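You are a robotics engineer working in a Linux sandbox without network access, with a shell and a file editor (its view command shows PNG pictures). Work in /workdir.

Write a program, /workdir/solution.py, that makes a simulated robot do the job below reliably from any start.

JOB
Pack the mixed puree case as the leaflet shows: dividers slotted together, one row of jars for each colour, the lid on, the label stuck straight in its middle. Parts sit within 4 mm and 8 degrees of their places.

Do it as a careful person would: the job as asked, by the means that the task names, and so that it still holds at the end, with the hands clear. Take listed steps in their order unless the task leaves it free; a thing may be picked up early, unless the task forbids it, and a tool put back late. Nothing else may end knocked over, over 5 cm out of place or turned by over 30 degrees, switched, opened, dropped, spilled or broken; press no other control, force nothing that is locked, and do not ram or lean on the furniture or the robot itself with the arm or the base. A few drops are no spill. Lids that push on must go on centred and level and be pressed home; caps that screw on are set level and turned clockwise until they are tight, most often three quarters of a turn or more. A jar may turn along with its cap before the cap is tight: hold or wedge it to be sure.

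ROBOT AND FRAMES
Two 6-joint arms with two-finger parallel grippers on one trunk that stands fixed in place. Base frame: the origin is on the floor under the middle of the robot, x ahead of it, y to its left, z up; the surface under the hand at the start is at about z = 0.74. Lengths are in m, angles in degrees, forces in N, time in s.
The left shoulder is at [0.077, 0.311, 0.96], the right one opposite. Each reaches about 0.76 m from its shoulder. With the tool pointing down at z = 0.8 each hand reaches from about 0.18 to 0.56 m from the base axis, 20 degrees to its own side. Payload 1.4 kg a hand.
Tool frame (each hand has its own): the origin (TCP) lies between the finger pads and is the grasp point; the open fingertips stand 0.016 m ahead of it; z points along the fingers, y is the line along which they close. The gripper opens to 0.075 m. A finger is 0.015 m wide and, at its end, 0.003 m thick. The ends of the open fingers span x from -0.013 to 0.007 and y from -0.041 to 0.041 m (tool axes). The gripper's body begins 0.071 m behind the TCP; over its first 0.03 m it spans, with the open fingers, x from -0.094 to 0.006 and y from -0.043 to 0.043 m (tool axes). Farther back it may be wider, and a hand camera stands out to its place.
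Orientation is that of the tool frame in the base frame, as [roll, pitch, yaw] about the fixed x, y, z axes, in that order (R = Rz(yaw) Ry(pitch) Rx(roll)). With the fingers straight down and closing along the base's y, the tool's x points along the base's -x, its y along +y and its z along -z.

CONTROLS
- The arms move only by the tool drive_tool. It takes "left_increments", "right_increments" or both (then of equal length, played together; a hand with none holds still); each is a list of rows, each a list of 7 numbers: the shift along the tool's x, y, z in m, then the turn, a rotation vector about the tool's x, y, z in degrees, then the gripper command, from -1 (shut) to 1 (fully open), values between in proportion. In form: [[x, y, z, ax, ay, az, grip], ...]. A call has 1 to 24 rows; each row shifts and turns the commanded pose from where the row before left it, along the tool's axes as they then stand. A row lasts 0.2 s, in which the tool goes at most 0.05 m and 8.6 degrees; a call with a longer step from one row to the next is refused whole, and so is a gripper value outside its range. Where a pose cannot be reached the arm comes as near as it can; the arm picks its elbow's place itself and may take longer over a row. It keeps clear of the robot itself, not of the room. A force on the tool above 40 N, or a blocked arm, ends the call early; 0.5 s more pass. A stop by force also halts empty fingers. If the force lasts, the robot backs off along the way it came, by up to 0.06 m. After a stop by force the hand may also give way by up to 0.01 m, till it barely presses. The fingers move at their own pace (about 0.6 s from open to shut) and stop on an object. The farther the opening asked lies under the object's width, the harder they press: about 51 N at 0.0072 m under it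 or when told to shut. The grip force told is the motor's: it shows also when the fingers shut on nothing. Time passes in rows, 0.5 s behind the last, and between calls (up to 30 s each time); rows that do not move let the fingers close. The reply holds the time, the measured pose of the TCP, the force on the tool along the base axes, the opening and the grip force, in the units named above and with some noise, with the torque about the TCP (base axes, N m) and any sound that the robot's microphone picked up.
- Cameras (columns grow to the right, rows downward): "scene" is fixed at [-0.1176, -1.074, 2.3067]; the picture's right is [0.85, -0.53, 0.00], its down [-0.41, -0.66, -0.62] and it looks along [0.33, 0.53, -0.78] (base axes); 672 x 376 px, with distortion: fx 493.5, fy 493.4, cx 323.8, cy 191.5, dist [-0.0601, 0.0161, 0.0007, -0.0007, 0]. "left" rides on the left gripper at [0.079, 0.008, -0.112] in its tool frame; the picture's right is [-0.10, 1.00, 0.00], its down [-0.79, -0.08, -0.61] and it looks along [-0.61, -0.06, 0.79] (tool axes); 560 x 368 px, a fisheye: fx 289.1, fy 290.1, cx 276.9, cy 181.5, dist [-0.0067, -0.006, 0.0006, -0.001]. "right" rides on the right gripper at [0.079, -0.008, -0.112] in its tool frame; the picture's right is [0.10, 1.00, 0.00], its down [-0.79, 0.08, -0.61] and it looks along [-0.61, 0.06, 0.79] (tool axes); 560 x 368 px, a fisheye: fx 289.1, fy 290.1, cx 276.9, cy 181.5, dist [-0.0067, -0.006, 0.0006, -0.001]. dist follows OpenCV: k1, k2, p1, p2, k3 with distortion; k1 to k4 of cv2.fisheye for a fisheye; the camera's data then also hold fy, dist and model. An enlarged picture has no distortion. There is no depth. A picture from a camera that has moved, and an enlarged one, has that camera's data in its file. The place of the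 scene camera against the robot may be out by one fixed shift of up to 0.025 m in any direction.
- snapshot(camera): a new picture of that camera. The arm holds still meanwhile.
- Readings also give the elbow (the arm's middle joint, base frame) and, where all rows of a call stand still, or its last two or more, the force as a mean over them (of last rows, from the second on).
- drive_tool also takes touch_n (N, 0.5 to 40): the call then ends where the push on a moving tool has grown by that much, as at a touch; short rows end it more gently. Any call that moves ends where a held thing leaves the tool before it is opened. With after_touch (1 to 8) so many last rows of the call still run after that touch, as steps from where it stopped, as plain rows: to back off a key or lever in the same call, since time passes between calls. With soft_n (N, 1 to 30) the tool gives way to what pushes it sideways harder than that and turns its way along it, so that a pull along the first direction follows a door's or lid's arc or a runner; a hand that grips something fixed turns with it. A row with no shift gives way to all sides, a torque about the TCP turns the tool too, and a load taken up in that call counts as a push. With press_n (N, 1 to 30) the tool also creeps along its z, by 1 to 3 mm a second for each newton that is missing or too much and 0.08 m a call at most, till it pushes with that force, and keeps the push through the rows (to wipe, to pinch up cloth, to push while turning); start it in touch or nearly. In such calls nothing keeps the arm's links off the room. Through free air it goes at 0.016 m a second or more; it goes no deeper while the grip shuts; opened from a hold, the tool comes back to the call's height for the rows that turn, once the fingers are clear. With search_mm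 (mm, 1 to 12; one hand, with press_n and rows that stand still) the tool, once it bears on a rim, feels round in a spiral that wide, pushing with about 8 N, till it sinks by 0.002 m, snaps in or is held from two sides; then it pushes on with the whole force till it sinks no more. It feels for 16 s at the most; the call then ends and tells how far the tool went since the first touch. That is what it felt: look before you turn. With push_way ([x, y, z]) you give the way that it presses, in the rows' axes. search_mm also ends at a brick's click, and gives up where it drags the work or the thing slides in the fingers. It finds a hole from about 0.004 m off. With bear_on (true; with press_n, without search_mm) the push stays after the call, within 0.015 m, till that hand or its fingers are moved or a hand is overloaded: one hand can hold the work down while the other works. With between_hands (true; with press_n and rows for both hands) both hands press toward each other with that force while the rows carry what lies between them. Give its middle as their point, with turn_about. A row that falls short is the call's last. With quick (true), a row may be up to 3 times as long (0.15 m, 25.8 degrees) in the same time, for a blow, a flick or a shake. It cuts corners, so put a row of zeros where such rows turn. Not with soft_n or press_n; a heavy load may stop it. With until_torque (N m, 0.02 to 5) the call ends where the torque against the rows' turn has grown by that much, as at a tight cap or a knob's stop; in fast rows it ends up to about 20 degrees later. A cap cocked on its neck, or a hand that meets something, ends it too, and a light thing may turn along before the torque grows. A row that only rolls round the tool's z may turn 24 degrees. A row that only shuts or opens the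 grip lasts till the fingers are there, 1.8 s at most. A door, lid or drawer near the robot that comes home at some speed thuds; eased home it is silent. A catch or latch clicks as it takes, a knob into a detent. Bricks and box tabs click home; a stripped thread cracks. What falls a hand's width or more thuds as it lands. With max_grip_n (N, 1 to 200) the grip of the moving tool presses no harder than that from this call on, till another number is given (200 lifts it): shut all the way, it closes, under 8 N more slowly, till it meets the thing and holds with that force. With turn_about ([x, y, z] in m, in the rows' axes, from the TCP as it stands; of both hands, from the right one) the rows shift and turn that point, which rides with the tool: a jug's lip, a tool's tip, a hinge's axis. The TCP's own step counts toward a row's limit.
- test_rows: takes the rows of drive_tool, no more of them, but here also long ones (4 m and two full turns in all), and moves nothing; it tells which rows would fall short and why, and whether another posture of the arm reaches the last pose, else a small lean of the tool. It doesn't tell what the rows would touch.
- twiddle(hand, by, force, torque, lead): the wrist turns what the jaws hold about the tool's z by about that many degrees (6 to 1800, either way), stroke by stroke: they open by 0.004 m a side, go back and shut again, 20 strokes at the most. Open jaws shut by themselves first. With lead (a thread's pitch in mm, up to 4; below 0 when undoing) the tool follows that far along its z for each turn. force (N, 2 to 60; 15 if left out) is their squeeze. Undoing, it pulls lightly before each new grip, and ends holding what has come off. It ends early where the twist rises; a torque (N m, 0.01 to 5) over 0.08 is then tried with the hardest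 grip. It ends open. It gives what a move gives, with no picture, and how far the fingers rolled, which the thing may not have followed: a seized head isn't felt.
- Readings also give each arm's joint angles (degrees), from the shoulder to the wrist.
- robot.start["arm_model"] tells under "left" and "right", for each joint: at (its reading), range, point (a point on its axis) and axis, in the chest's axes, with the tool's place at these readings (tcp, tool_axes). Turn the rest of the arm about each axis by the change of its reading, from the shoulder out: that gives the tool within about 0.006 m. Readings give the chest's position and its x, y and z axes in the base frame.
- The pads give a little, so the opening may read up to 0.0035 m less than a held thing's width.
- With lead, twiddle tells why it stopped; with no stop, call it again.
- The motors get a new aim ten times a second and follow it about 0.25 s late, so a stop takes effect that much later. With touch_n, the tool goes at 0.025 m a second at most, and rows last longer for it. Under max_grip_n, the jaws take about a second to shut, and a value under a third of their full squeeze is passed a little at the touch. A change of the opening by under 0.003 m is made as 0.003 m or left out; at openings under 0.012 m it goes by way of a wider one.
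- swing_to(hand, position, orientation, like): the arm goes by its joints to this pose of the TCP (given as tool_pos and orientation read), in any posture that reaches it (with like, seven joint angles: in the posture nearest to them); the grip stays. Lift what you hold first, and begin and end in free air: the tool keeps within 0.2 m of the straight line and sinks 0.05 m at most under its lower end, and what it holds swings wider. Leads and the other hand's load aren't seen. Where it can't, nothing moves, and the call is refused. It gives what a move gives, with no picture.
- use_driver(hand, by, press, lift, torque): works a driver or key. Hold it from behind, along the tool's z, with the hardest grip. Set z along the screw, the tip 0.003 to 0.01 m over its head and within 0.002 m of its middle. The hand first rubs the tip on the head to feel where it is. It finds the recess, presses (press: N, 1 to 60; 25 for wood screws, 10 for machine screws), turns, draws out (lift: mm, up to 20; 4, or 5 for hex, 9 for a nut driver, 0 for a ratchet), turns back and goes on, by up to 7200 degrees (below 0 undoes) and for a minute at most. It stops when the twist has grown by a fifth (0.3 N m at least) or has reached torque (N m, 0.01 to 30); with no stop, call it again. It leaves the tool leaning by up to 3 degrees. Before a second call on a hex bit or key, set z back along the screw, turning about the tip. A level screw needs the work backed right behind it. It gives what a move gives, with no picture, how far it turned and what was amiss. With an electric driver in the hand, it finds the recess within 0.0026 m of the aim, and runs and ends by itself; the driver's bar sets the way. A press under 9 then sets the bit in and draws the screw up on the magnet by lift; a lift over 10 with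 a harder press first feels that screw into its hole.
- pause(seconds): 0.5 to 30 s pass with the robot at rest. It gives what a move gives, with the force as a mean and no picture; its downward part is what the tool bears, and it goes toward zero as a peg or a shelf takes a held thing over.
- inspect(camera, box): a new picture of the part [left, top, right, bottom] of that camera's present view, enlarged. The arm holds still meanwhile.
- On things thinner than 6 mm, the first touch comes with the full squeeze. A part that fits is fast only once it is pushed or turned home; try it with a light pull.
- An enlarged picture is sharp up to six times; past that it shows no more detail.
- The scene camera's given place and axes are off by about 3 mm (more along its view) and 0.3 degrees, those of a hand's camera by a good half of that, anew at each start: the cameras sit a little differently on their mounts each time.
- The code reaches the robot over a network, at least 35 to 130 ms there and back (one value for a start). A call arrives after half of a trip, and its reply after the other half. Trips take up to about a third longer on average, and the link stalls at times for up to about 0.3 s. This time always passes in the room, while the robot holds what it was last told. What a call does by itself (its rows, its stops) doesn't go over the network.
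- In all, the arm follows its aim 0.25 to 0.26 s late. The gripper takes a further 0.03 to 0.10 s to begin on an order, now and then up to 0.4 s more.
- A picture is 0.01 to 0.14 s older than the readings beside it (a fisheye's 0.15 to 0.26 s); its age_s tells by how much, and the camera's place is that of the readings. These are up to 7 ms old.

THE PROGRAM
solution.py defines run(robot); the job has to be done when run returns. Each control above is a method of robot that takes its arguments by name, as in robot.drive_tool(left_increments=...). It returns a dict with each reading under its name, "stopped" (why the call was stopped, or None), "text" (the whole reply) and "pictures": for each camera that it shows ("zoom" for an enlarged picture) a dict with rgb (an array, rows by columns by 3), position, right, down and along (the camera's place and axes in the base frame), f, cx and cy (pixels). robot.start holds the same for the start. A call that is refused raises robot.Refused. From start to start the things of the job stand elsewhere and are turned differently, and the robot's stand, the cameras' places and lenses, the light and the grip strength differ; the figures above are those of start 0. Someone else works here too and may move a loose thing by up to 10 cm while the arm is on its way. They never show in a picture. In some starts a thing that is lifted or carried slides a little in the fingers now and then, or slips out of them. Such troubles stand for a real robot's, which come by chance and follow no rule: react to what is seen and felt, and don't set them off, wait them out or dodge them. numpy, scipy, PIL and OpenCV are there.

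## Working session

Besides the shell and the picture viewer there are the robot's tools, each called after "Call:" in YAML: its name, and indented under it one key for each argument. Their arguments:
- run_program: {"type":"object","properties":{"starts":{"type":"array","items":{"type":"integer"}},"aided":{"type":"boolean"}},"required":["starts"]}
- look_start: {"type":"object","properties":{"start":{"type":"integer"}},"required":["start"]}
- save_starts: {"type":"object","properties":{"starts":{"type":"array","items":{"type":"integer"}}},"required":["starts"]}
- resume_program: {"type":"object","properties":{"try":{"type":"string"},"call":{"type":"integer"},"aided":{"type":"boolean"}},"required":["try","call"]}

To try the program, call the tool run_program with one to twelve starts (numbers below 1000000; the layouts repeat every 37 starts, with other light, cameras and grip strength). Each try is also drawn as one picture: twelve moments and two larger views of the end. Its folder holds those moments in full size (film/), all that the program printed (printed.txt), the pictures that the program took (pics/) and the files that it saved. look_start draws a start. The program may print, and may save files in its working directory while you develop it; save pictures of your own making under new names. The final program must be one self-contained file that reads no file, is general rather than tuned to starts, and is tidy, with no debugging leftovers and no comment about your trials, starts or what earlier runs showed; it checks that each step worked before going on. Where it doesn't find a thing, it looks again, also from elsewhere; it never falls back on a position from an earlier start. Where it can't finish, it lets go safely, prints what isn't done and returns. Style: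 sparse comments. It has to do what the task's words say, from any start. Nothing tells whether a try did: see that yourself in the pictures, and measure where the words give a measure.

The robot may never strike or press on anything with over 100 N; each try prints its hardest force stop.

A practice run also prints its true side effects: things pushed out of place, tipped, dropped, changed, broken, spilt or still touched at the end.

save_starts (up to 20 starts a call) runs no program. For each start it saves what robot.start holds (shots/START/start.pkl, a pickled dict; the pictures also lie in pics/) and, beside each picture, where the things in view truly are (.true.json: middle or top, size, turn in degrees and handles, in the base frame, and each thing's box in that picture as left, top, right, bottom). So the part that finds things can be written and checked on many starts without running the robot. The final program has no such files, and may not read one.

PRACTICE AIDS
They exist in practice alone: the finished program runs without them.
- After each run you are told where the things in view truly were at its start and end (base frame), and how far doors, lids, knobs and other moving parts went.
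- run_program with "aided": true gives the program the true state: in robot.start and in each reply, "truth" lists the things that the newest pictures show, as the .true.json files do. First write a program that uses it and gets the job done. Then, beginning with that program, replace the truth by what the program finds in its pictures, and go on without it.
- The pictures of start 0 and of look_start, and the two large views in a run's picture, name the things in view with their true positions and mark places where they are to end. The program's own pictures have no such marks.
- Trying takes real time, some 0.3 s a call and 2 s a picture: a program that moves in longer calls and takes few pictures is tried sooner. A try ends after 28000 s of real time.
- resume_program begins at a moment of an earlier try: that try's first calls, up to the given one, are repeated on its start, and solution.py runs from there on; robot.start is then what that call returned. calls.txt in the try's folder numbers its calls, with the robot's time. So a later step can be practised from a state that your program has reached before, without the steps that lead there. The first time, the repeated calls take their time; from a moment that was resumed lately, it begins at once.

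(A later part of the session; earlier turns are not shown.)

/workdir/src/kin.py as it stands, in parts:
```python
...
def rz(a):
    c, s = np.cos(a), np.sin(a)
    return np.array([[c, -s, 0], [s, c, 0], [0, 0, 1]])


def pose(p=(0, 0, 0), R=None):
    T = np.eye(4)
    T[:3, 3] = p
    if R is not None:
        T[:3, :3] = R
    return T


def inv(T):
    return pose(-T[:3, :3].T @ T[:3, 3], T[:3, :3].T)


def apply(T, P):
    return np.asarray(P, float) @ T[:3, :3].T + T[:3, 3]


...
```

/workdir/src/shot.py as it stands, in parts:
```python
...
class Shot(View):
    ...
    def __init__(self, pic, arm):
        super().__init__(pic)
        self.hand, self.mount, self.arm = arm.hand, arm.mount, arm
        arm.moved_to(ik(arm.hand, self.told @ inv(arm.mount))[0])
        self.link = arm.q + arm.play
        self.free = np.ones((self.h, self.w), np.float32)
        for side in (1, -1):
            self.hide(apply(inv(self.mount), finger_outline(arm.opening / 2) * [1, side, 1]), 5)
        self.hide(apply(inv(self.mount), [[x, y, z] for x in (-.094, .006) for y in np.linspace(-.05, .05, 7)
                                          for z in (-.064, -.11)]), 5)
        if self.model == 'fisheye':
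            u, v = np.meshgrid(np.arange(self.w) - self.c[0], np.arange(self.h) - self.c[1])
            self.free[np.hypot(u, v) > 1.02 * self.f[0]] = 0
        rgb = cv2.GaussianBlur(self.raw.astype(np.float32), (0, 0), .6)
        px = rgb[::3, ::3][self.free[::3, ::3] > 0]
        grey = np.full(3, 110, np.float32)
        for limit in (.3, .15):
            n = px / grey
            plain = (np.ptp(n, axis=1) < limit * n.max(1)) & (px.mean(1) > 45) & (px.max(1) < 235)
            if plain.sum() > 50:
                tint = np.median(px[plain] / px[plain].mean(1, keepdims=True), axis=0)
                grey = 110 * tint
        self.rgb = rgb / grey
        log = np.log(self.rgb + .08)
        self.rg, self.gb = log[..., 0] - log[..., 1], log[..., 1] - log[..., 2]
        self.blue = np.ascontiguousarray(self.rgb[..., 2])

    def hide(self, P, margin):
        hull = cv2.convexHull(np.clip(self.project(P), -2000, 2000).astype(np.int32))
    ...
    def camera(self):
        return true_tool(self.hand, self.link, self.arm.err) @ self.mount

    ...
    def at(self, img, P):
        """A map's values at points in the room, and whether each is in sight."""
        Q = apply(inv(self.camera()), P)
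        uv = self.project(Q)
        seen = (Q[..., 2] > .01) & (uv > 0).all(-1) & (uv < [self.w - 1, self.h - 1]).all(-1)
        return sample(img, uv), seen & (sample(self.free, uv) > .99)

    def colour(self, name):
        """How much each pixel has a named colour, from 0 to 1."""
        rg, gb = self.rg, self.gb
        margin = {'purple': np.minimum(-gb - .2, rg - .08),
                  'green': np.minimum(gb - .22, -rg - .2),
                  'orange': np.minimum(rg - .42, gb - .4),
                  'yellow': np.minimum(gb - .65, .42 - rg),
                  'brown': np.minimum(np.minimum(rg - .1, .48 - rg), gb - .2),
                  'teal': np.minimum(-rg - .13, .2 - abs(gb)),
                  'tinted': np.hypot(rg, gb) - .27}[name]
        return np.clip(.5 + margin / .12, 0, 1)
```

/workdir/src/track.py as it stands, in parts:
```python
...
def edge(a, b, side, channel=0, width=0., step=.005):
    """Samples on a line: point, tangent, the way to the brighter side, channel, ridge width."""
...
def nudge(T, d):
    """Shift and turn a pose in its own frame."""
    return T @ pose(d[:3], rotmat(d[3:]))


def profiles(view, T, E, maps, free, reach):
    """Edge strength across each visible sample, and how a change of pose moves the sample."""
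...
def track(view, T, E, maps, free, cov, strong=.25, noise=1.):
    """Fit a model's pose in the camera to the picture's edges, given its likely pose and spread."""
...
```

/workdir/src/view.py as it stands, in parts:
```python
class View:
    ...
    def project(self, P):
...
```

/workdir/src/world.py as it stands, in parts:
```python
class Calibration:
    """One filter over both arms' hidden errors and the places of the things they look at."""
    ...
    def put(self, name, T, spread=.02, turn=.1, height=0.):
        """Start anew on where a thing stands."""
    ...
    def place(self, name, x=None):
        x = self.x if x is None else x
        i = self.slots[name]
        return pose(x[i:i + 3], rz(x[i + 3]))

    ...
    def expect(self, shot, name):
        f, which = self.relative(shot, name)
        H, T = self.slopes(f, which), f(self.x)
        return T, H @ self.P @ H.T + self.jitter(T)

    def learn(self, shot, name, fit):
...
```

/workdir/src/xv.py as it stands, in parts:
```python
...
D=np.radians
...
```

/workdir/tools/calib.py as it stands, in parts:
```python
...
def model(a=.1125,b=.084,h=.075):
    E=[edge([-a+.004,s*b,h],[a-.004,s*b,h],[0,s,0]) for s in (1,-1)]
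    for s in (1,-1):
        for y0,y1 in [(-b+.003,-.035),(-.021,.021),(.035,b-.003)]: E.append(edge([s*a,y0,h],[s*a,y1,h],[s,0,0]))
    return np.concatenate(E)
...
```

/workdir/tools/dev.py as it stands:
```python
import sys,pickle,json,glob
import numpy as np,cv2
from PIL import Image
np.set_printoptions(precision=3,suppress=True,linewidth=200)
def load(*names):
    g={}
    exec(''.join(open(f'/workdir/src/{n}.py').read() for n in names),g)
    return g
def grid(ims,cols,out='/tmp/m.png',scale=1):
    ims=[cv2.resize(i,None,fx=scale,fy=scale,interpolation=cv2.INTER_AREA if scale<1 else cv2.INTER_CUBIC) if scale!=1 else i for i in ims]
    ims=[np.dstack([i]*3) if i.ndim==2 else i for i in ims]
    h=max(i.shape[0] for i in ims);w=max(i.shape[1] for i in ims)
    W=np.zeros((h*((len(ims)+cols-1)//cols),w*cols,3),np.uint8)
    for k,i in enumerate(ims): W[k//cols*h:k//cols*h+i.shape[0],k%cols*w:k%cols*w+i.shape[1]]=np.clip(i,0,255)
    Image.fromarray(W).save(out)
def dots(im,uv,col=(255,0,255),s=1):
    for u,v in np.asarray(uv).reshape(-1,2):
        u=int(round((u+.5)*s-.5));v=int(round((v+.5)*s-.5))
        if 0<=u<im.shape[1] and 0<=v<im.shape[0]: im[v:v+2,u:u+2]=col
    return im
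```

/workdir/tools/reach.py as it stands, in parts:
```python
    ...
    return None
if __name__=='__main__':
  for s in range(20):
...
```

Call:
run_program:
  starts: [1,3,8,13,14,15]
  aided: true

```text
start 1: the program ran to its end; ended at 77 s after 40 calls; force stops 0; side effects: none; picture: runs/010_start1/film.png
truly, at the start (base frame, m): puree case middle [0.477, -0.153, 0.777], turned 179.0 degrees; long divider strip middle [0.248, -0.398, 0.772], turned -89.0 degrees; long divider strip middle [0.278, -0.397, 0.772], turned -89.0 degrees; short divider strip middle [0.308, -0.397, 0.773], turned -89.0 degrees; short divider strip middle [0.338, -0.396, 0.773], turned -89.0 degrees; short divider strip middle [0.368, -0.396, 0.773], turned -89.0 degrees; puree jar middle [0.261, 0.265, 0.774], turned 54.0 degrees; puree jar middle [0.39, 0.066, 0.774], turned 88.0 degrees; puree jar middle [0.445, 0.169, 0.774], turned -21.0 degrees; puree jar middle [0.26, -0.019, 0.774], turned 20.0 degrees; puree jar middle [0.415, 0.437, 0.774], turned 136.0 degrees; puree jar middle [0.551, 0.062, 0.774], turned -138.0 degrees; puree jar middle [0.336, 0.167, 0.774], turned 143.0 degrees; puree jar middle [0.299, 0.075, 0.774], turned 122.0 degrees; puree jar middle [0.428, 0.311, 0.774], turned 160.0 degrees; puree jar middle [0.28, 0.402, 0.774], turned 118.0 degrees
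truly, at the end (base frame, m): puree case middle [0.477, -0.153, 0.777], turned 179.0 degrees; long divider strip middle [0.248, -0.398, 0.772], turned -89.0 degrees; long divider strip middle [0.278, -0.397, 0.772], turned -89.0 degrees; short divider strip middle [0.308, -0.397, 0.773], turned -89.0 degrees; short divider strip middle [0.338, -0.396, 0.773], turned -89.0 degrees; short divider strip middle [0.368, -0.396, 0.773], turned -89.0 degrees; puree jar middle [0.261, 0.265, 0.774], turned 54.0 degrees; puree jar middle [0.39, 0.066, 0.774], turned 88.0 degrees; puree jar middle [0.445, 0.169, 0.774], turned -21.0 degrees; puree jar middle [0.26, -0.019, 0.774], turned 20.0 degrees; puree jar middle [0.415, 0.437, 0.774], turned 136.0 degrees; puree jar middle [0.551, 0.062, 0.774], turned -138.0 degrees; puree jar middle [0.336, 0.167, 0.774], turned 143.0 degrees; puree jar middle [0.299, 0.075, 0.774], turned 122.0 degrees; puree jar middle [0.428, 0.311, 0.774], turned 160.0 degrees; puree jar middle [0.28, 0.402, 0.774], turned 118.0 degrees

start 3: the program ran to its end; ended at 77 s after 40 calls; force stops 0; side effects: none; picture: runs/010_start3/film.png
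truly, at the start (base frame, m): puree case middle [0.563, -0.067, 0.777], turned -2.0 degrees; long divider strip middle [0.34, -0.339, 0.772], turned -96.0 degrees; long divider strip middle [0.369, -0.343, 0.772], turned -96.0 degrees; short divider strip middle [0.399, -0.346, 0.773], turned -96.0 degrees; short divider strip middle [0.429, -0.35, 0.773], turned -96.0 degrees; short divider strip middle [0.459, -0.353, 0.773], turned -96.0 degrees; puree jar middle [0.552, 0.255, 0.774], turned -74.0 degrees; puree jar middle [0.528, 0.348, 0.774], turned 146.0 degrees; puree jar middle [0.365, -0.15, 0.774], turned 87.0 degrees; puree jar middle [0.44, 0.12, 0.774], turned -116.0 degrees; puree jar middle [0.477, 0.255, 0.774], turned -97.0 degrees; puree jar middle [0.628, 0.085, 0.774], turned 175.0 degrees; puree jar middle [0.528, 0.099, 0.774], turned 21.0 degrees; puree jar middle [0.417, 0.501, 0.774], turned 139.0 degrees; puree jar middle [0.626, 0.173, 0.774], turned -121.0 degrees; puree jar middle [0.353, 0.219, 0.774], turned -79.0 degrees
truly, at the end (base frame, m): puree case middle [0.563, -0.067, 0.777], turned -2.0 degrees; long divider strip middle [0.34, -0.339, 0.772], turned -96.0 degrees; long divider strip middle [0.369, -0.343, 0.772], turned -96.0 degrees; short divider strip middle [0.399, -0.346, 0.773], turned -96.0 degrees; short divider strip middle [0.429, -0.35, 0.773], turned -96.0 degrees; short divider strip middle [0.459, -0.353, 0.773], turned -96.0 degrees; puree jar middle [0.552, 0.255, 0.774], turned -74.0 degrees; puree jar middle [0.528, 0.348, 0.774], turned 146.0 degrees; puree jar middle [0.365, -0.15, 0.774], turned 87.0 degrees; puree jar middle [0.44, 0.12, 0.774], turned -116.0 degrees; puree jar middle [0.477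, 0.255, 0.774], turned -97.0 degrees; puree jar middle [0.628, 0.085, 0.774], turned 175.0 degrees; puree jar middle [0.528, 0.099, 0.774], turned 21.0 degrees; puree jar middle [0.417, 0.501, 0.774], turned 139.0 degrees; puree jar middle [0.626, 0.173, 0.774], turned -121.0 degrees; puree jar middle [0.353, 0.219, 0.774], turned -79.0 degrees

start 8: the program ran to its end; ended at 75 s after 39 calls; force stops 0; side effects: none; picture: runs/010_start8/film.png
truly, at the start (base frame, m): puree case middle [0.393, -0.03, 0.777], turned 162.0 degrees; long divider strip middle [0.296, -0.292, 0.772], turned -97.0 degrees; long divider strip middle [0.325, -0.296, 0.772], turned -97.0 degrees; short divider strip middle [0.355, -0.3, 0.773], turned -97.0 degrees; short divider strip middle [0.385, -0.303, 0.773], turned -97.0 degrees; short divider strip middle [0.415, -0.307, 0.773], turned -97.0 degrees; puree jar middle [0.606, 0.069, 0.774], turned -175.0 degrees; puree jar middle [0.389, 0.416, 0.774], turned 36.0 degrees; puree jar middle [0.308, 0.316, 0.774], turned 92.0 degrees; puree jar middle [0.528, 0.213, 0.774], turned -130.0 degrees; puree jar middle [0.29, 0.406, 0.774], turned 36.0 degrees; puree jar middle [0.465, 0.543, 0.774], turned -11.0 degrees; puree jar middle [0.623, 0.21, 0.774], turned 10.0 degrees; puree jar middle [0.383, 0.152, 0.774], turned 33.0 degrees; puree jar middle [0.536, 0.441, 0.774], turned 39.0 degrees; puree jar middle [0.355, 0.507, 0.774], turned -159.0 degrees
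truly, at the end (base frame, m): puree case middle [0.393, -0.03, 0.777], turned 162.0 degrees; long divider strip middle [0.296, -0.292, 0.772], turned -97.0 degrees; long divider strip middle [0.325, -0.296, 0.772], turned -97.0 degrees; short divider strip middle [0.355, -0.3, 0.773], turned -97.0 degrees; short divider strip middle [0.385, -0.303, 0.773], turned -97.0 degrees; short divider strip middle [0.415, -0.307, 0.773], turned -97.0 degrees; puree jar middle [0.606, 0.069, 0.774], turned -175.0 degrees; puree jar middle [0.389, 0.416, 0.774], turned 36.0 degrees; puree jar middle [0.308, 0.316, 0.774], turned 92.0 degrees; puree jar middle [0.528, 0.213, 0.774], turned -130.0 degrees; puree jar middle [0.29, 0.406, 0.774], turned 36.0 degrees; puree jar middle [0.465, 0.543, 0.774], turned -11.0 degrees; puree jar middle [0.623, 0.21, 0.774], turned 10.0 degrees; puree jar middle [0.383, 0.152, 0.774], turned 33.0 degrees; puree jar middle [0.536, 0.441, 0.774], turned 39.0 degrees; puree jar middle [0.355, 0.507, 0.774], turned -159.0 degrees

start 13: the program ran to its end; ended at 75 s after 40 calls; force stops 0; side effects: none; picture: runs/010_start13/film.png
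truly, at the start (base frame, m): puree case middle [0.584, -0.188, 0.777], turned -97.0 degrees; long divider strip middle [0.394, -0.468, 0.772], turned -86.0 degrees; long divider strip middle [0.424, -0.466, 0.772], turned -86.0 degrees; short divider strip middle [0.454, -0.464, 0.773], turned -86.0 degrees; short divider strip middle [0.484, -0.461, 0.773], turned -86.0 degrees; short divider strip middle [0.514, -0.459, 0.773], turned -86.0 degrees; puree jar middle [0.541, 0.273, 0.774], turned 27.0 degrees; puree jar middle [0.428, 0.363, 0.774], turned -132.0 degrees; puree jar middle [0.511, 0.099, 0.774], turned 173.0 degrees; puree jar middle [0.409, -0.258, 0.774], turned -125.0 degrees; puree jar middle [0.429, 0.235, 0.774], turned 24.0 degrees; puree jar middle [0.639, 0.189, 0.774], turned 114.0 degrees; puree jar middle [0.416, 0.15, 0.774], turned 80.0 degrees; puree jar middle [0.404, -0.03, 0.774], turned 144.0 degrees; puree jar middle [0.746, 0.341, 0.774], turned 53.0 degrees; puree jar middle [0.594, 0.075, 0.774], turned -173.0 degrees
truly, at the end (base frame, m): puree case middle [0.584, -0.188, 0.777], turned -97.0 degrees; long divider strip middle [0.394, -0.468, 0.772], turned -86.0 degrees; long divider strip middle [0.424, -0.466, 0.772], turned -86.0 degrees; short divider strip middle [0.454, -0.464, 0.773], turned -86.0 degrees; short divider strip middle [0.484, -0.461, 0.773], turned -86.0 degrees; short divider strip middle [0.514, -0.459, 0.773], turned -86.0 degrees; puree jar middle [0.541, 0.273, 0.774], turned 27.0 degrees; puree jar middle [0.428, 0.363, 0.774], turned -132.0 degrees; puree jar middle [0.511, 0.099, 0.774], turned 173.0 degrees; puree jar middle [0.409, -0.258, 0.774], turned -125.0 degrees; puree jar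 middle [0.429, 0.235, 0.774], turned 24.0 degrees; puree jar middle [0.639, 0.189, 0.774], turned 114.0 degrees; puree jar middle [0.416, 0.15, 0.774], turned 80.0 degrees; puree jar middle [0.404, -0.03, 0.774], turned 144.0 degrees; puree jar middle [0.746, 0.341, 0.774], turned 53.0 degrees; puree jar middle [0.594, 0.075, 0.774], turned -173.0 degrees

start 14: the program ran to its end; ended at 82 s after 40 calls; force stops 0; side effects: none; picture: runs/010_start14/film.png
truly, at the start (base frame, m): puree case middle [0.401, -0.051, 0.777], turned -88.0 degrees; long divider strip middle [0.24, -0.299, 0.772], turned -100.0 degrees; long divider strip middle [0.269, -0.304, 0.772], turned -100.0 degrees; short divider strip middle [0.299, -0.309, 0.773], turned -100.0 degrees; short divider strip middle [0.328, -0.315, 0.773], turned -100.0 degrees; short divider strip middle [0.358, -0.32, 0.773], turned -100.0 degrees; puree jar middle [0.432, 0.235, 0.774], turned -135.0 degrees; puree jar middle [0.337, 0.394, 0.774], turned -156.0 degrees; puree jar middle [0.287, 0.53, 0.774], turned -69.0 degrees; puree jar middle [0.248, -0.021, 0.774], turned 36.0 degrees; puree jar middle [0.393, 0.506, 0.774], turned 81.0 degrees; puree jar middle [0.605, 0.104, 0.774], turned -173.0 degrees; puree jar middle [0.342, 0.314, 0.774], turned 10.0 degrees; puree jar middle [0.272, 0.166, 0.774], turned -146.0 degrees; puree jar middle [0.447, 0.347, 0.774], turned 121.0 degrees; puree jar middle [0.487, 0.491, 0.774], turned 0.0 degrees
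truly, at the end (base frame, m): puree case middle [0.401, -0.051, 0.777], turned -88.0 degrees; long divider strip middle [0.24, -0.299, 0.772], turned -100.0 degrees; long divider strip middle [0.269, -0.304, 0.772], turned -100.0 degrees; short divider strip middle [0.299, -0.309, 0.773], turned -100.0 degrees; short divider strip middle [0.328, -0.315, 0.773], turned -100.0 degrees; short divider strip middle [0.358, -0.32, 0.773], turned -100.0 degrees; puree jar middle [0.432, 0.235, 0.774], turned -135.0 degrees; puree jar middle [0.337, 0.394, 0.774], turned -156.0 degrees; puree jar middle [0.287, 0.53, 0.774], turned -69.0 degrees; puree jar middle [0.248, -0.021, 0.774], turned 36.0 degrees; puree jar middle [0.393, 0.506, 0.774], turned 81.0 degrees; puree jar middle [0.605, 0.104, 0.774], turned -173.0 degrees; puree jar middle [0.342, 0.314, 0.774], turned 10.0 degrees; puree jar middle [0.272, 0.166, 0.774], turned -146.0 degrees; puree jar middle [0.447, 0.347, 0.774], turned 121.0 degrees; puree jar middle [0.487, 0.491, 0.774], turned 0.0 degrees

start 15: the program ran to its end; ended at 74 s after 40 calls; force stops 0; side effects: none; picture: runs/010_start15/film.png
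truly, at the start (base frame, m): puree case middle [0.547, -0.121, 0.777], turned -93.0 degrees; long divider strip middle [0.419, -0.418, 0.772], turned -99.0 degrees; long divider strip middle [0.449, -0.422, 0.772], turned -99.0 degrees; short divider strip middle [0.478, -0.427, 0.773], turned -99.0 degrees; short divider strip middle [0.508, -0.432, 0.773], turned -99.0 degrees; short divider strip middle [0.538, -0.436, 0.773], turned -99.0 degrees; puree jar middle [0.474, 0.239, 0.774], turned 95.0 degrees; puree jar middle [0.586, 0.118, 0.774], turned 11.0 degrees; puree jar middle [0.406, 0.394, 0.774], turned 118.0 degrees; puree jar middle [0.676, 0.085, 0.774], turned 173.0 degrees; puree jar middle [0.395, 0.269, 0.774], turned 90.0 degrees; puree jar middle [0.695, -0.021, 0.774], turned -105.0 degrees; puree jar middle [0.508, 0.42, 0.774], turned -14.0 degrees; puree jar middle [0.401, -0.197, 0.774], turned -155.0 degrees; puree jar middle [0.615, 0.29, 0.774], turned 53.0 degrees; puree jar middle [0.399, 0.116, 0.774], turned -54.0 degrees
truly, at the end (base frame, m): puree case middle [0.547, -0.121, 0.777], turned -93.0 degrees; long divider strip middle [0.419, -0.418, 0.772], turned -99.0 degrees; long divider strip middle [0.449, -0.422, 0.772], turned -99.0 degrees; short divider strip middle [0.478, -0.427, 0.773], turned -99.0 degrees; short divider strip middle [0.508, -0.432, 0.773], turned -99.0 degrees; short divider strip middle [0.538, -0.436, 0.773], turned -99.0 degrees; puree jar middle [0.474, 0.239, 0.774], turned 95.0 degrees; puree jar middle [0.586, 0.118, 0.774], turned 11.0 degrees; puree jar middle [0.406, 0.394, 0.774], turned 118.0 degrees; puree jar middle [0.676, 0.085, 0.774], turned 173.0 degrees; puree jar middle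 [0.395, 0.269, 0.774], turned 90.0 degrees; puree jar middle [0.695, -0.021, 0.774], turned -105.0 degrees; puree jar middle [0.508, 0.42, 0.774], turned -14.0 degrees; puree jar middle [0.401, -0.197, 0.774], turned -155.0 degrees; puree jar middle [0.615, 0.29, 0.774], turned 53.0 degrees; puree jar middle [0.399, 0.116, 0.774], turned -54.0 degrees
```

```bash
cd /workdir && cat >> tools/dev.py <<'EOF'
class FakeArm:
    def __init__(s,hand,mount): s.hand,s.mount,s.err,s.q,s.play,s.opening=hand,mount,np.zeros(24),np.zeros(6),np.zeros(6),.075
    def moved_to(s,q): pass
def shots(g,path):
    L=pickle.load(open(path,'rb'));arms={};out=[]
    for e in L['log']:
        a=arms.setdefault(e['hand'],FakeArm(e['hand'],e['mount']));a.opening=e['opening'];a.q=e['link']
        s=g['Shot'](e['pic'],a);s.tag=e['tag'];out.append(s)
    return arms,out,L.get('truth')
EOF
python3 -c "
import sys;sys.path.insert(0,'tools')
from dev import *
g=load('kin','view','track','shot','arm','world')
arms,S,t=shots(g,'runs/010_start13/log.pkl')
ims=[]
for s in S:
    if s.tag in('wide','lid','rack'):
        im=s.raw.copy();e=cv2.morphologyEx(s.free,cv2.MORPH_GRADIENT,np.ones((2,2)))>0;im[e]=(255,0,255);ims.append(im)
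grid(ims[:9],3,scale=.9)
"
```

```text
(no output)
```

View /tmp/m.png

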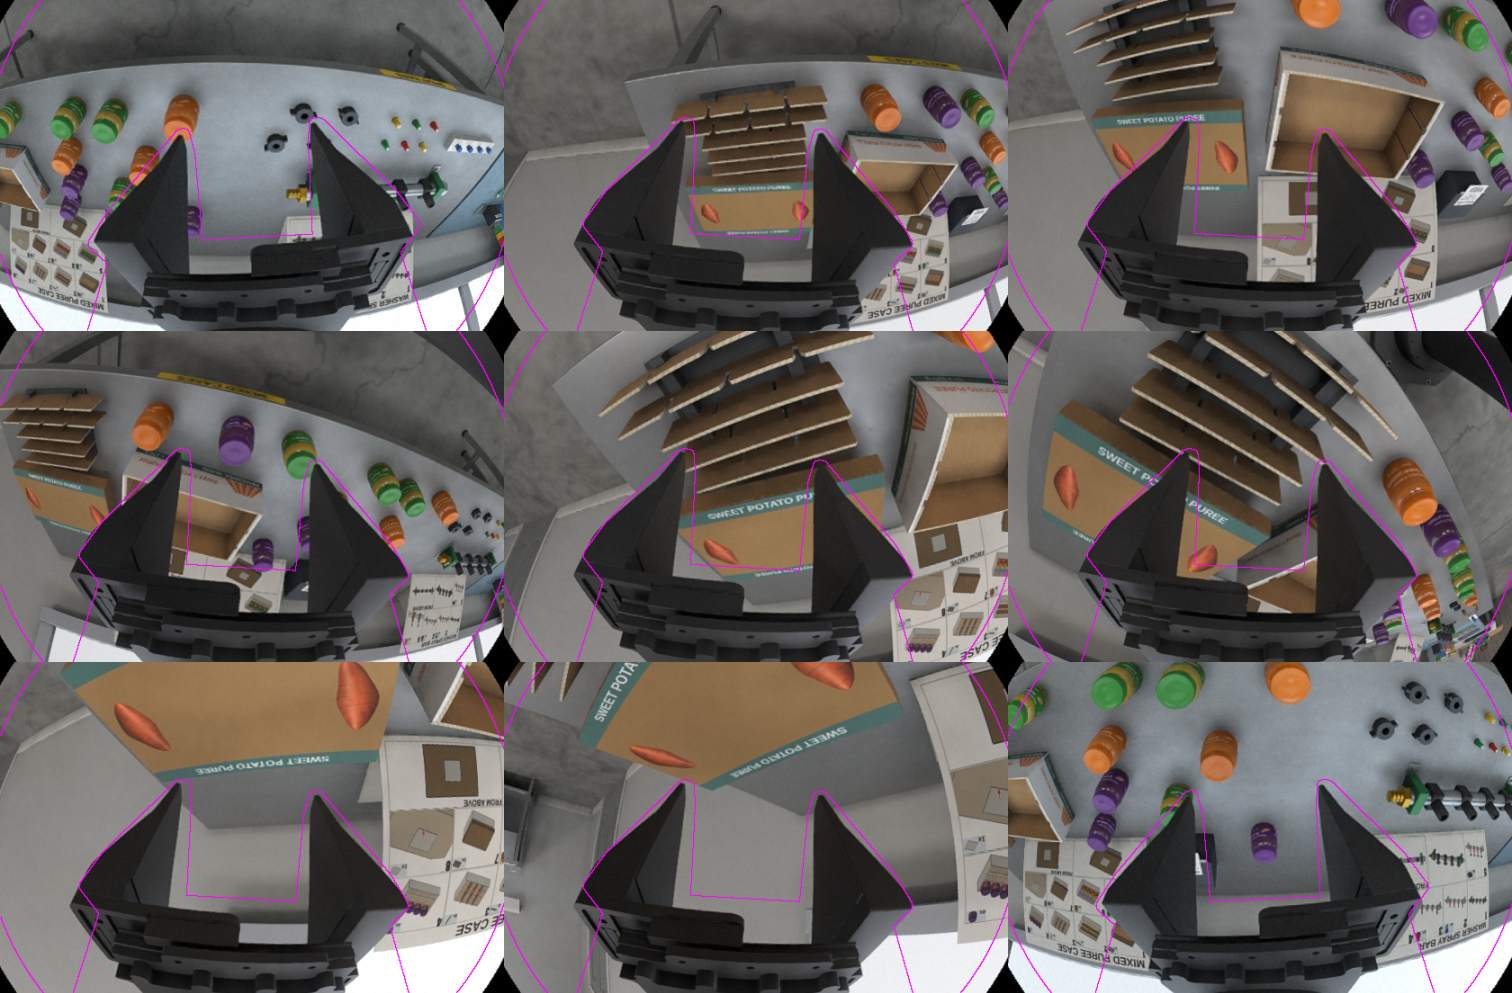

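```bash
cd /workdir && python3 -c "
import sys;sys.path.insert(0,'tools')
from dev import *
g=load('kin','view','track','shot','arm','world')
ims=[]
cols=dict(purple=(160,0,255),green=(0,255,0),orange=(255,120,0),yellow=(255,255,0),brown=(120,80,30),teal=(0,160,200))
for st in (1,3,8,13,14,15):
    arms,S,t=shots(g,f'runs/010_start{st}/log.pkl')
    for s in (S[2],S[14]):
        im=np.dstack([s.rgb.mean(2)*50]*3)
        for n,c in cols.items():
            m=s.colour(n)[...,None]*s.free[...,None];im=im*(1-m)+m*np.array(c)
        ims.append(im[:290])
grid(ims,4,scale=.7)
"
```

```text
(no output)
```

View /tmp/m.png

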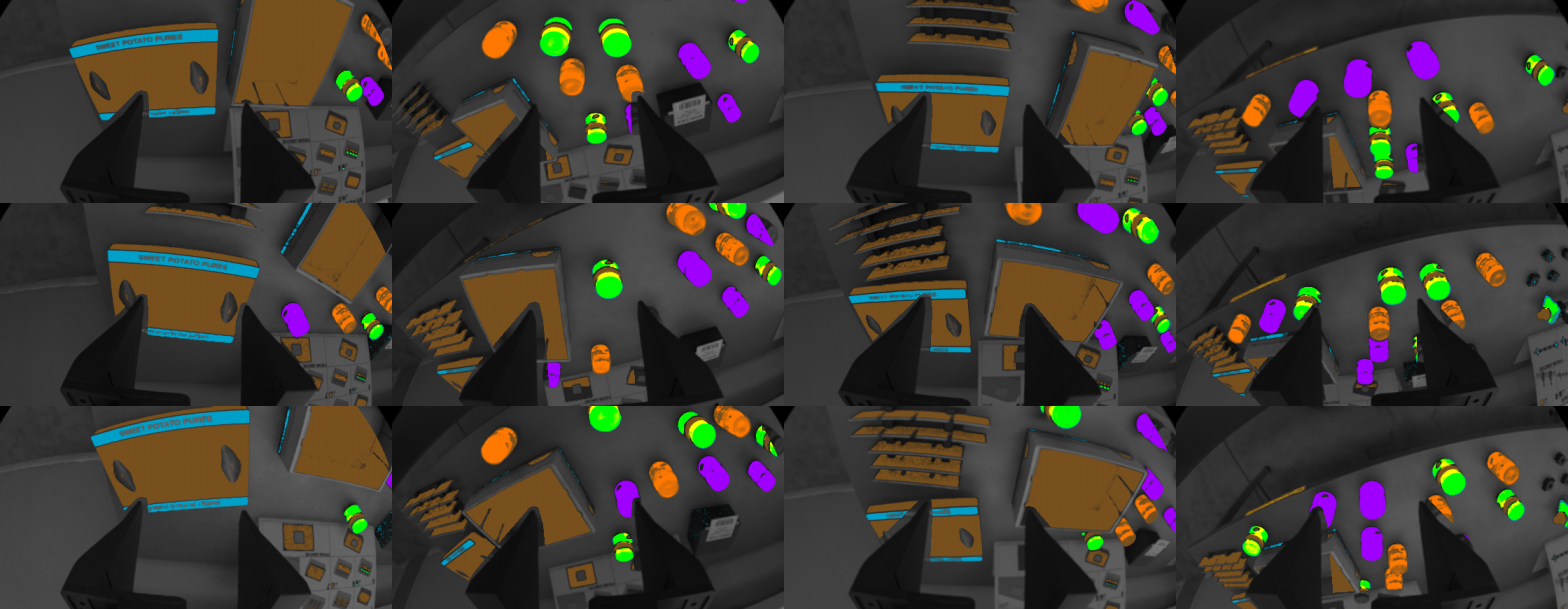

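```bash
cd /workdir && python3 - <<'EOF'
import re
s=open('src/shot.py').read()
a=s.index('    def colour(self')
s=s[:a]+'''    def colour(self, name):
        """How much each pixel has a named look, from 0 to 1."""
        if name not in self.looks:
            rg, gb, light = self.rg, self.gb, self.rgb.mean(2)
            margin = {'purple': lambda: np.minimum(-gb - .2, rg - .08),
                      'green': lambda: np.minimum(gb - .22, -rg - .2),
                      'orange': lambda: np.minimum(rg - .44, gb - .25),
                      'brown': lambda: np.minimum(np.minimum(rg - .08, .46 - rg), gb - .2),
                      'teal': lambda: np.minimum(-rg - .13, .2 - abs(gb)),
                      'tinted': lambda: np.hypot(rg, gb) - .27,
                      'dark': lambda: np.minimum((.5 - light) / 2, .3 - np.hypot(rg, gb)),
                      'white': lambda: np.minimum((cv2.blur(light, (5, 5)) - .9) / 3, .2 - np.hypot(rg, gb)),
                      'line': lambda: cv2.morphologyEx(self.blue, cv2.MORPH_TOPHAT, np.ones((9, 9))) / 4 - .07}[name]()
            self.looks[name] = np.clip(.5 + margin / .12, 0, 1)
        return self.looks[name]
'''
s=s.replace("        self.blue = np.ascontiguousarray(self.rgb[..., 2])\n","        self.blue = np.ascontiguousarray(self.rgb[..., 2])\n        self.looks = {}\n")
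open('src/shot.py','w').write(s)
EOF
cat > src/find.py <<'EOF'


TABLE = .74
CELL = .003


def floor_grid(z, box=(.1, .9, -.75, .75)):
    x, y = np.meshgrid(np.arange(box[0], box[1], CELL), np.arange(box[2], box[3], CELL), indexing='ij')
    return np.stack([x, y, np.full_like(x, z)], -1)


def peaks(score, count, apart):
    score = score.copy()
    for _ in range(count):
        i, j = np.unravel_index(np.argmax(score), score.shape)
        yield i, j, score[i, j]
        cv2.circle(score, (int(j), int(i)), int(apart / CELL), -9, -1)


def search(shot, z, pattern, box, yaws, count=2):
    """Likely places of a flat pattern: (look, weight, rectangles as x0, x1, y0, y1) at height z."""
    P = floor_grid(z, box)
    maps = {}
    for look, _, _ in pattern:
        value, seen = shot.at(shot.colour(look), P)
        maps[look] = ((2 * value - 1) * seen).astype(np.float32)
    n = int(max(np.hypot(*np.abs(np.reshape(r, (2, 2))).max(1)) for _, _, rects in pattern for r in rects) / CELL) + 1
    u, v = np.mgrid[-n:n + 1, -n:n + 1] * CELL
    scores = []
    for yaw in yaws:
        x, y = u * np.cos(yaw) + v * np.sin(yaw), v * np.cos(yaw) - u * np.sin(yaw)
        kernels = dict.fromkeys(maps, 0)
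        for look, weight, rects in pattern:
            inside = np.any([(x >= r[0]) & (x <= r[1]) & (y >= r[2]) & (y <= r[3]) for r in rects], 0)
            kernels[look] = kernels[look] + weight * inside / inside.sum()
        scores.append(sum(cv2.filter2D(maps[k], -1, kernels[k].astype(np.float32), borderType=cv2.BORDER_CONSTANT)
                          for k in maps))
    scores = np.array(scores) / sum(abs(weight) for _, weight, _ in pattern)
    return [(score, pose([*P[i, j, :2], TABLE], rz(yaws[np.argmax(scores[:, i, j])])))
            for i, j, score in peaks(scores.max(0), count, .05)]


def mirrored(*rects):
    return [r for x0, x1, y0, y1 in rects for r in ((x0, x1, y0, y1), (-x1, -x0, -y1, -y0))]


CASE_PATTERN = [('brown', 1, [(-.1, .1, -.07, .07)]),
                ('brown', 1, mirrored((-.105, .105, .068, .079), (.095, .107, -.078, .078))),
                ('brown', -1.5, mirrored((-.12, .12, .087, .1), (.116, .13, -.09, .09))),
                ('line', .7, mirrored((-.11, .11, .083, .089), (.113, .12, -.085, .085)))]
LID_PATTERN = [('brown', 1, [(-.12, .12, -.06, .06)]), ('teal', 2, mirrored((-.12, .12, .07, .09))),
               ('teal', -.5, mirrored((.13, .15, -.09, .09))), ('brown', -.7, mirrored((.13, .15, -.06, .06)))]
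RACK = [(-.06, .115), (-.03, .115), (0, .0825), (.03, .0825), (.06, .0825)]
RACK_PATTERN = [('line', 2, [(-a, a, y - .002, y + .002) for y, a in RACK]),
                ('line', -1, [(-.08, .08, y + .008, y + .022) for y, _ in RACK[:4]]),
                ('brown', .5, [(-.075, .075, -.06, .06)]),
                ('line', -.7, mirrored((.09, .115, -.003, .003)) + [(s * .1 - .012, s * .1 + .012, y - .003, y + .003)
                                                                   for s in (1, -1) for y in (.03, .06)])]
LABEL_PATTERN = [('white', 1.5, [(-.033, .033, -.033, .033)]), ('dark', -.5, [(-.033, .033, -.033, .033)]),
                 ('dark', 2, [(-.048, .048, .041, .052), (.04, .048, -.005, .04), (-.048, -.04, -.005, .04)]),
                 ('tinted', -1, [(-.05, .05, -.04, .055)])]
EOF
cat > tools/t_find.py <<'EOF'
import sys,time;sys.path.insert(0,'tools')
from dev import *
g=load('kin','view','track','shot','arm','world','find');globals().update(g);D=np.radians
def show(T): return '(%.3f %.3f %4d)'%(T[0,3],T[1,3],np.degrees(np.arctan2(T[1,0],T[0,0])))
for st in (1,3,8,13,14,15):
    arms,S,t=shots(g,f'runs/010_start{st}/log.pkl')
    print(st,'case',t[0]['centre'][:2],t[0]['yaw'],'rack',t[3]['centre'][:2],t[3]['yaw'])
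    W=[s for s in S if s.tag=='wide'];t0=time.time()
    for name,z,pat,box,yaws,hand in [('case',.815,CASE_PATTERN,(.1,.85,-.5,.3),range(0,180,6),'right'),('lid',.805,LID_PATTERN,(.2,.95,-.75,0),range(0,180,6),'right'),('rack',.797,RACK_PATTERN,(.1,.7,-.75,0),range(-130,-50,3),'right'),('label',.815,LABEL_PATTERN,(.3,.95,-.1,.7),range(0,360,12),'left')]:
        print('  ',name,' | '.join(' '.join('%.2f%s'%(v,show(T)) for v,T in search(s,z,pat,box,D(list(yaws)))[:1])+' %.2f'%search(s,z,pat,box,D(list(yaws)))[1][0] for s in W if s.hand==hand))
print(time.time()-t0)
EOF
python3 tools/t_find.py
```

```text
1 case [0.477, -0.153] 179.0 rack [0.308, -0.397] -89.0
   case 0.46(0.460 -0.170    0) 0.30 | 0.54(0.457 -0.167    0) 0.34 | 0.56(0.472 -0.173    0) 0.39
   lid 0.26(0.515 -0.399   96) 0.19 | 0.57(0.533 -0.408   96) 0.26 | 0.46(0.551 -0.423   96) 0.30
   rack 0.39(0.262 -0.405  -91) 0.25 | 0.18(0.403 -0.177  -79) 0.16 | 0.35(0.310 -0.417  -88) 0.24
   label 0.46(0.918 -0.064 -108) 0.45 | 0.59(0.522 0.290   96) 0.48 | 0.79(0.489 0.293  108) 0.47
3 case [0.563, -0.067] -2.0 rack [0.399, -0.346] -96.0
   case 0.63(0.568 -0.065    0) 0.30 | 0.65(0.568 -0.059    0) 0.29 | 0.61(0.571 -0.047    0) 0.33
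   lid 0.26(0.587 -0.072    0) 0.20 | 0.50(0.629 -0.396   84) 0.28 | 0.32(0.614 -0.357   84) 0.21
   rack 0.43(0.409 -0.360  -94) 0.26 | 0.33(0.409 -0.348  -97) 0.18 | 0.63(0.403 -0.315  -97) 0.37
   label 0.52(0.624 0.425  180) 0.49 | 0.81(0.693 0.302   96) 0.51 | 0.45(0.336 0.434   72) 0.44
8 case [0.393, -0.03] 162.0 rack [0.355, -0.3] -97.0
   case 0.61(0.397 -0.062  162) 0.27 | 0.49(0.409 -0.038  162) 0.31 | 0.49(0.406 -0.014  162) 0.34
   lid 0.31(0.575 -0.369   90) 0.21 | 0.44(0.575 -0.351   84) 0.30 | 0.28(0.578 -0.291   84) 0.26
   rack 0.48(0.361 -0.318  -97) 0.31 | 0.15(0.472 -0.045 -109) 0.14 | 0.42(0.364 -0.279 -100) 0.30
   label 0.65(0.657 0.389   96) 0.43 | 0.82(0.645 0.362   96) 0.56 | 0.63(0.909 0.509 -156) 0.62
13 case [0.584, -0.188] -97.0 rack [0.454, -0.464] -86.0
   case 0.51(0.571 -0.176   84) 0.29 | 0.69(0.577 -0.182   84) 0.26 | 0.45(0.583 -0.173   84) 0.27
   lid 0.33(0.641 -0.459   90) 0.23 | 0.52(0.641 -0.465   90) 0.24 | 0.39(0.641 -0.450   90) 0.21
   rack 0.52(0.457 -0.462  -82) 0.36 | 0.48(0.460 -0.465  -82) 0.34 | 0.60(0.463 -0.450  -82) 0.39
   label 0.46(0.675 0.578  -12) 0.45 | 0.56(0.648 0.623   48) 0.47 | 0.57(0.633 0.608   48) 0.53
14 case [0.401, -0.051] -88.0 rack [0.299, -0.309] -100.0
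   case 0.62(0.424 -0.044   90) 0.33 | 0.44(0.409 -0.044   90) 0.36 | 0.60(0.391 -0.065   90) 0.43
   lid 0.49(0.512 -0.360   96) 0.21 | 0.54(0.503 -0.354   96) 0.27 | 0.32(0.482 -0.357   96) 0.20
   rack 0.52(0.304 -0.303 -103) 0.31 | 0.17(0.430 -0.366  -85) 0.15 | 0.39(0.280 -0.309 -103) 0.28
   label 0.63(0.552 0.389   96) 0.49 | 0.80(0.567 0.362   84) 0.44 | 0.81(0.555 0.377  144) 0.52
15 case [0.547, -0.121] -93.0 rack [0.478, -0.427] -99.0
   case 0.57(0.532 -0.128   84) 0.27 | 0.65(0.535 -0.128   84) 0.30 | 0.47(0.532 -0.128   90) 0.30
   lid 0.23(0.659 -0.429   96) 0.15 | 0.34(0.671 -0.435   96) 0.17 | 0.23(0.668 -0.426   96) 0.14
   rack 0.48(0.469 -0.420 -100) 0.31 | 0.54(0.472 -0.429  -97) 0.40 | 0.70(0.475 -0.423  -97) 0.40
   label 0.49(0.342 0.662   12) 0.48 | 0.84(0.726 0.269   84) 0.59 | 0.48(0.360 0.464   48) 0.44
5.349743366241455
```

```bash
cd /workdir && cat > src/models.py <<'EOF'


def case_edges():
    a, b, h = .1125, .084, .075
    E = [edge([-a + .004, s * b, h], [a - .004, s * b, h], [0, s, 0]) for s in (1, -1)]
    E += [edge([s * a, y0, h], [s * a, y1, h], [s, 0, 0]) for s in (1, -1)
          for y0, y1 in ((-b + .003, -.035), (-.021, .021), (.035, b - .003))]
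    return np.concatenate(E)
EOF
cat > tools/cal.py <<'EOF'
import sys,time;sys.path.insert(0,'tools')
from dev import *
g=load('kin','view','track','shot','arm','world','find','models');globals().update(g);D=np.radians
def show(T): return '(%.4f %.4f %.4f %6.1f)'%(*T[:3,3],np.degrees(np.arctan2(T[1,0],T[0,0])))
ROUGH=np.diag([.007,.007,.01,.04,.04,.05])**2
def calibrate(path,verbose=False):
    arms,S,t=shots(g,path);cal=Calibration(arms)
    W=[s for s in S if s.tag=='wide' and s.hand=='right']
    v,T,s=max(((*search(s,.815,CASE_PATTERN,(.1,.85,-.5,.3),D(range(0,180,6)))[0],s) for s in W),key=lambda x:x[0])
    f=track(s,inv(s.camera())@T,case_edges(),[s.blue],s.free,ROUGH)
    cal.put('case',T,.03);cal.learn(s,'case',f)
    for r in [x for x in S if x.tag=='case']+[x for x in S if x.tag=='wide' and x is not s]:
        T,cov=cal.expect(r,'case');f=track(r,T,case_edges(),[r.blue],r.free,2*cov)
        if verbose and f: print(r.hand,r.tag,f['count'],'%.2f %.1f'%(f['share'],f['odd']),f['shift'][:3]*1e3)
        if f and f['share']>.7 and f['count']>40: cal.learn(r,'case',f)
    return arms,S,t,cal
if __name__=='__main__':
  ims=[]
  for st in (1,3,8,13,14,15):
    arms,S,t,cal=calibrate(f'runs/010_start{st}/log.pkl',st==13)
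    print(st,show(cal.place('case')),t[0]['centre'][:2],t[0]['yaw'])
    v,T,s=max(((*search(s,.805,LID_PATTERN,(.2,.95,-.75,0),D(range(0,180,3)))[0],s) for s in S if s.hand=='right'),key=lambda x:x[0])
    print('  lid',v,show(T),s.tag)
    if st in(3,14):
      for s in [S[2]]+[x for x in S if x.tag=='lid']:
        u,w=np.meshgrid(np.arange(-.16,.16,.0007),np.arange(-.14,.14,.0007))
        ims.append(s.at(s.rgb,apply(T,np.stack([u,w,u*0+.065],-1)))[0]*140)
  grid(ims,3)
EOF
python3 tools/cal.py
```

```text
1 (0.4815 -0.1505 0.7400   -0.4) [0.477, -0.153] 179.0
  lid 0.6698151 (0.5540 -0.3930 0.7400   93.0) wide
3 (0.5623 -0.0700 0.7400   -2.4) [0.563, -0.067] -2.0
  lid 0.63801926 (0.6110 -0.3990 0.7400   87.0) lid
8 (0.3874 -0.0309 0.7400  161.4) [0.393, -0.03] 162.0
  lid 0.6125072 (0.5570 -0.3420 0.7400   84.0) wide
right case 102 1.00 1.2 [-4.786 -7.408  0.936]
right case 87 1.00 1.4 [-2.875 -4.372 -0.267]
right case 98 1.00 1.5 [-0.107  3.067 -0.461]
right case 99 1.00 2.1 [-1.047 -0.788  2.027]
right case 92 1.00 2.1 [ 0.601  1.161 -1.465]
left case 124 1.00 0.9 [-2.554  0.389 -3.461]
left case 122 1.00 0.7 [-0.347  1.014 -0.291]
left case 138 1.00 1.2 [ 1.569 -2.01   0.614]
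left wide 63 0.98 0.8 [-1.394  2.793 -4.456]
right wide 84 1.00 1.3 [-2.353 -1.583 -0.315]
right wide 77 0.99 1.4 [-3.631  2.517 -3.186]
left wide 69 1.00 0.7 [ 0.482  0.706 -1.242]
left wide 31 1.00 1.9 [-2.754  3.964 -3.109]
13 (0.5841 -0.1894 0.7400   82.5) [0.584, -0.188] -97.0
  lid 0.5948124 (0.6350 -0.4770 0.7400   90.0) lid
14 (0.4061 -0.0538 0.7400   92.1) [0.401, -0.051] -88.0
  lid 0.6737891 (0.5210 -0.3600 0.7400  102.0) wide
15 (0.5472 -0.1246 0.7400   86.8) [0.547, -0.121] -93.0
  lid 0.589681 (0.6860 -0.4380 0.7400   93.0) lid
```

View /tmp/m.png

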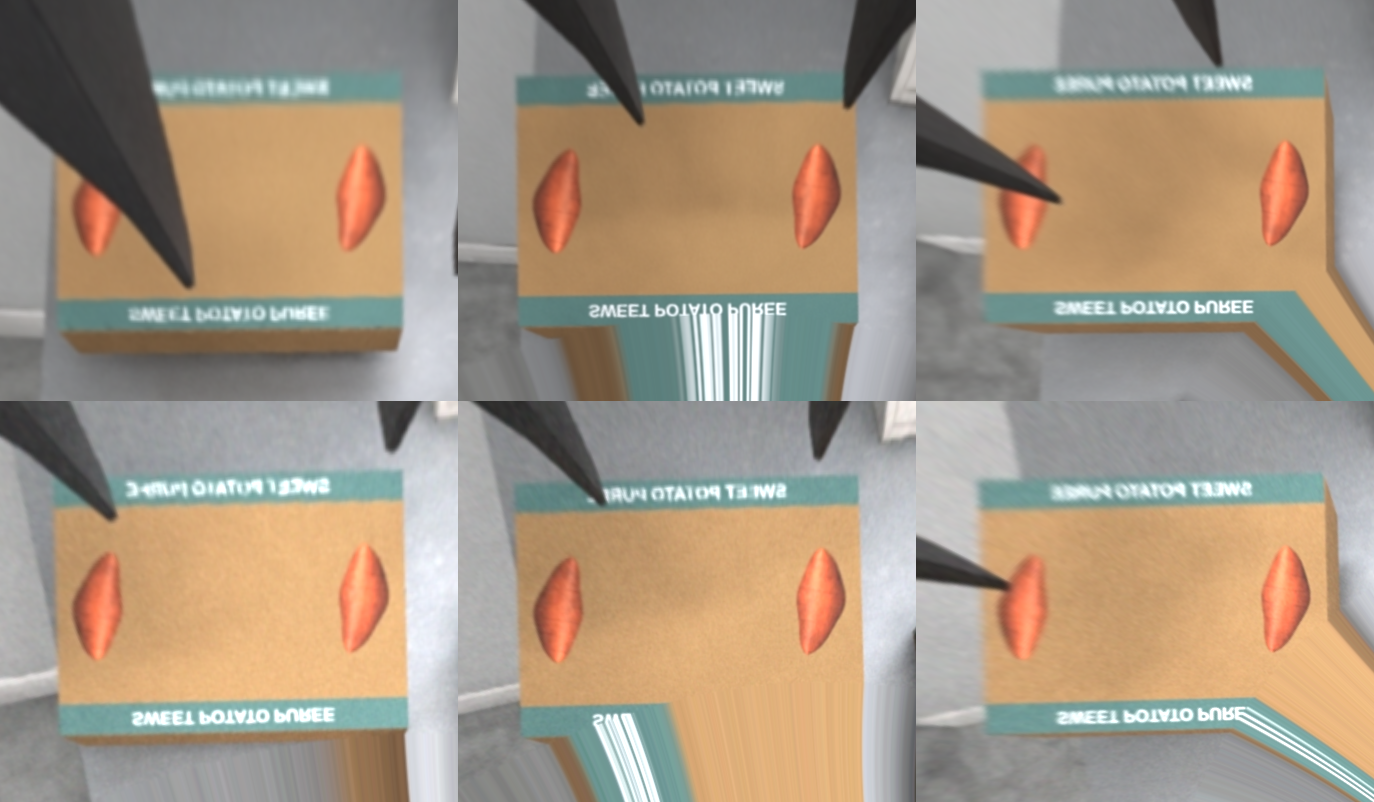

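```bash
cd /workdir && cat > tools/dims.py <<'EOF'
from cal import *
from scipy.optimize import least_squares
def measure(s,T,E,maps,strong,reach=3):
    got=profiles(s,T,E,maps,s.free,reach)
    if got is None: return None
    score,J,seen=got;offs=np.arange(-reach,reach+.1,.5)
    k=np.argmax(score[:,1:-1],1)+1;i=np.arange(len(k));a,b,c=score[i,k-1],score[i,k],score[i,k+1]
    miss=offs[k]+np.clip(.25*(a-c)/np.minimum(a-2*b+c,-1e-9),-.5,.5);ok=(b>strong*.6)&(b>=np.maximum(a,c))
    P=E[seen,:3];uv=s.project(apply(T,P));al=s.project(apply(T,P+1e-4*E[seen,3:6]))-uv;ac=s.project(apply(T,P+1e-4*E[seen,6:9]))-uv
    n=np.c_[-al[:,1],al[:,0]];n/=np.linalg.norm(n,axis=1,keepdims=True);n*=np.where((n*ac).sum(1)<0,-1,1)[:,None]
    return np.where(seen)[0][ok],(uv+miss[:,None]*n)[ok],n[ok]
def fit_dims(model,p,sets,maps,strong,rounds=(8,4,2,2)):
    "sets: list of [shots, pose6 (x,y,z,yaw)]"
    p=np.array(p,float);n=len(p);views=[(k,s) for k,(S,_) in enumerate(sets) for s in S]
    x=np.r_[p,np.concatenate([q for _,q in sets]),np.zeros(6*len(views))];o=n+4*len(sets)
    cams=[s.camera() for _,s in views]
    def T_(x,j):
        k=views[j][0];q=x[n+4*k:n+4*k+4];return inv(nudge(cams[j],x[o+6*j:o+6*j+6]))@pose(q[:3],rz(q[3]))
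    for reach in rounds:
        eyes=[inv(T_(x,j))[:3,3] for j in range(len(views))]
        M=[measure(s,T_(x,j),model(x[:n],eyes[j]),maps(s),strong,reach) for j,(k,s) in enumerate(views)]
        def res(x):
            r=[(x[o:].reshape(-1,6)/([.0006]*3+[.002]*3)).ravel()*.7]
            for j,(k,s) in enumerate(views):
                if M[j] is None: continue
                i,uv,nn=M[j];r.append(((s.project(apply(T_(x,j),model(x[:n],eyes[j])[i,:3]))-uv)*nn).sum(1))
            return np.concatenate(r)
        sol=least_squares(res,x,loss='cauchy',f_scale=reach/4,x_scale=1e-3,max_nfev=12);x=sol.x
        print(reach,'dims',x[:n]*1e3,'z',x[n+2:o:4]*1e3,'mad',np.median(abs(sol.fun)).round(3),len(sol.fun))
    return x[:n],x[n:o].reshape(-1,4)
def E_(a,b,side,ch,n):
    a,b=np.array(a,float),np.array(b,float);return edge(a,b,side,ch,step=np.linalg.norm(b-a)/(n+.5))
if __name__=='__main__':
    def lid(p,eye):
        a,b,c,h=p;E=[]
        for s in (1,-1):
            E+=[E_([-a+.004,s*c,0],[a-.004,s*c,0],[0,-s,0],0,20),E_([-a+.004,s*b,0],[a-.004,s*b,0],[0,s,0],0,20)]
            if s*eye[1]>.14:E.append(E_([-a+.004,s*b,-h],[a-.004,s*b,-h],[0,0,1],0,20))
            for t in (1,-1):E.append(E_([s*a,t*(c+.003),0],[s*a,t*(b-.003),0],[s,0,0],0,3))
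            if s*eye[0]>.17:E.append(E_([s*a,-b+.004,-h],[s*a,b-.004,-h],[0,0,1],0,15))
            elif s*eye[0]<.115:E.append(E_([s*a,-c+.004,0],[s*a,c-.004,0],[-s,0,0],0,15))
        return np.concatenate(E)
    maps=lambda s:[np.ascontiguousarray(s.rgb[...,0]-s.rgb[...,1])]
    sets=[]
    for st in (1,3,8,14):
        arms,S,t,cal=calibrate(f'runs/010_start{st}/log.pkl')
        v,T,s=max(((*search(s,.80,LID_PATTERN,(.2,.95,-.75,0),D(range(0,180,2)))[0],s) for s in S if s.hand=='right'),key=lambda x:x[0])
        sets.append([[s for s in S if s.hand=='right' and s.tag!='case'],[T[0,3],T[1,3],.8,np.arctan2(T[1,0],T[0,0])]])
    print(fit_dims(lid,[.124,.091,.071,.026],sets,maps,.1))
EOF
cd tools && sed -i 's#runs/010#/workdir/runs/010#' dims.py cal.py && time python3 dims.py
```

```text
8 dims [124.694  92.334  70.181  28.3  ] z [797.566 796.952 797.279 798.743] mad 0.18 2646
4 dims [125.129  92.747  70.476  28.371] z [797.198 795.973 795.991 797.733] mad 0.126 2687
2 dims [125.119  92.768  70.498  28.366] z [797.275 796.057 795.85  797.742] mad 0.121 2672
2 dims [125.111  92.763  70.494  28.354] z [797.356 796.075 795.854 797.776] mad 0.121 2674
(array([0.125, 0.093, 0.07 , 0.028]), array([[ 0.559, -0.396,  0.797,  1.643],
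       [ 0.62 , -0.402,  0.796,  1.509],
       [ 0.562, -0.344,  0.796,  1.449],
       [ 0.524, -0.36 ,  0.798,  1.756]]))
real	2m10.484s
user	2m19.248s
sys	0m0.640s
```

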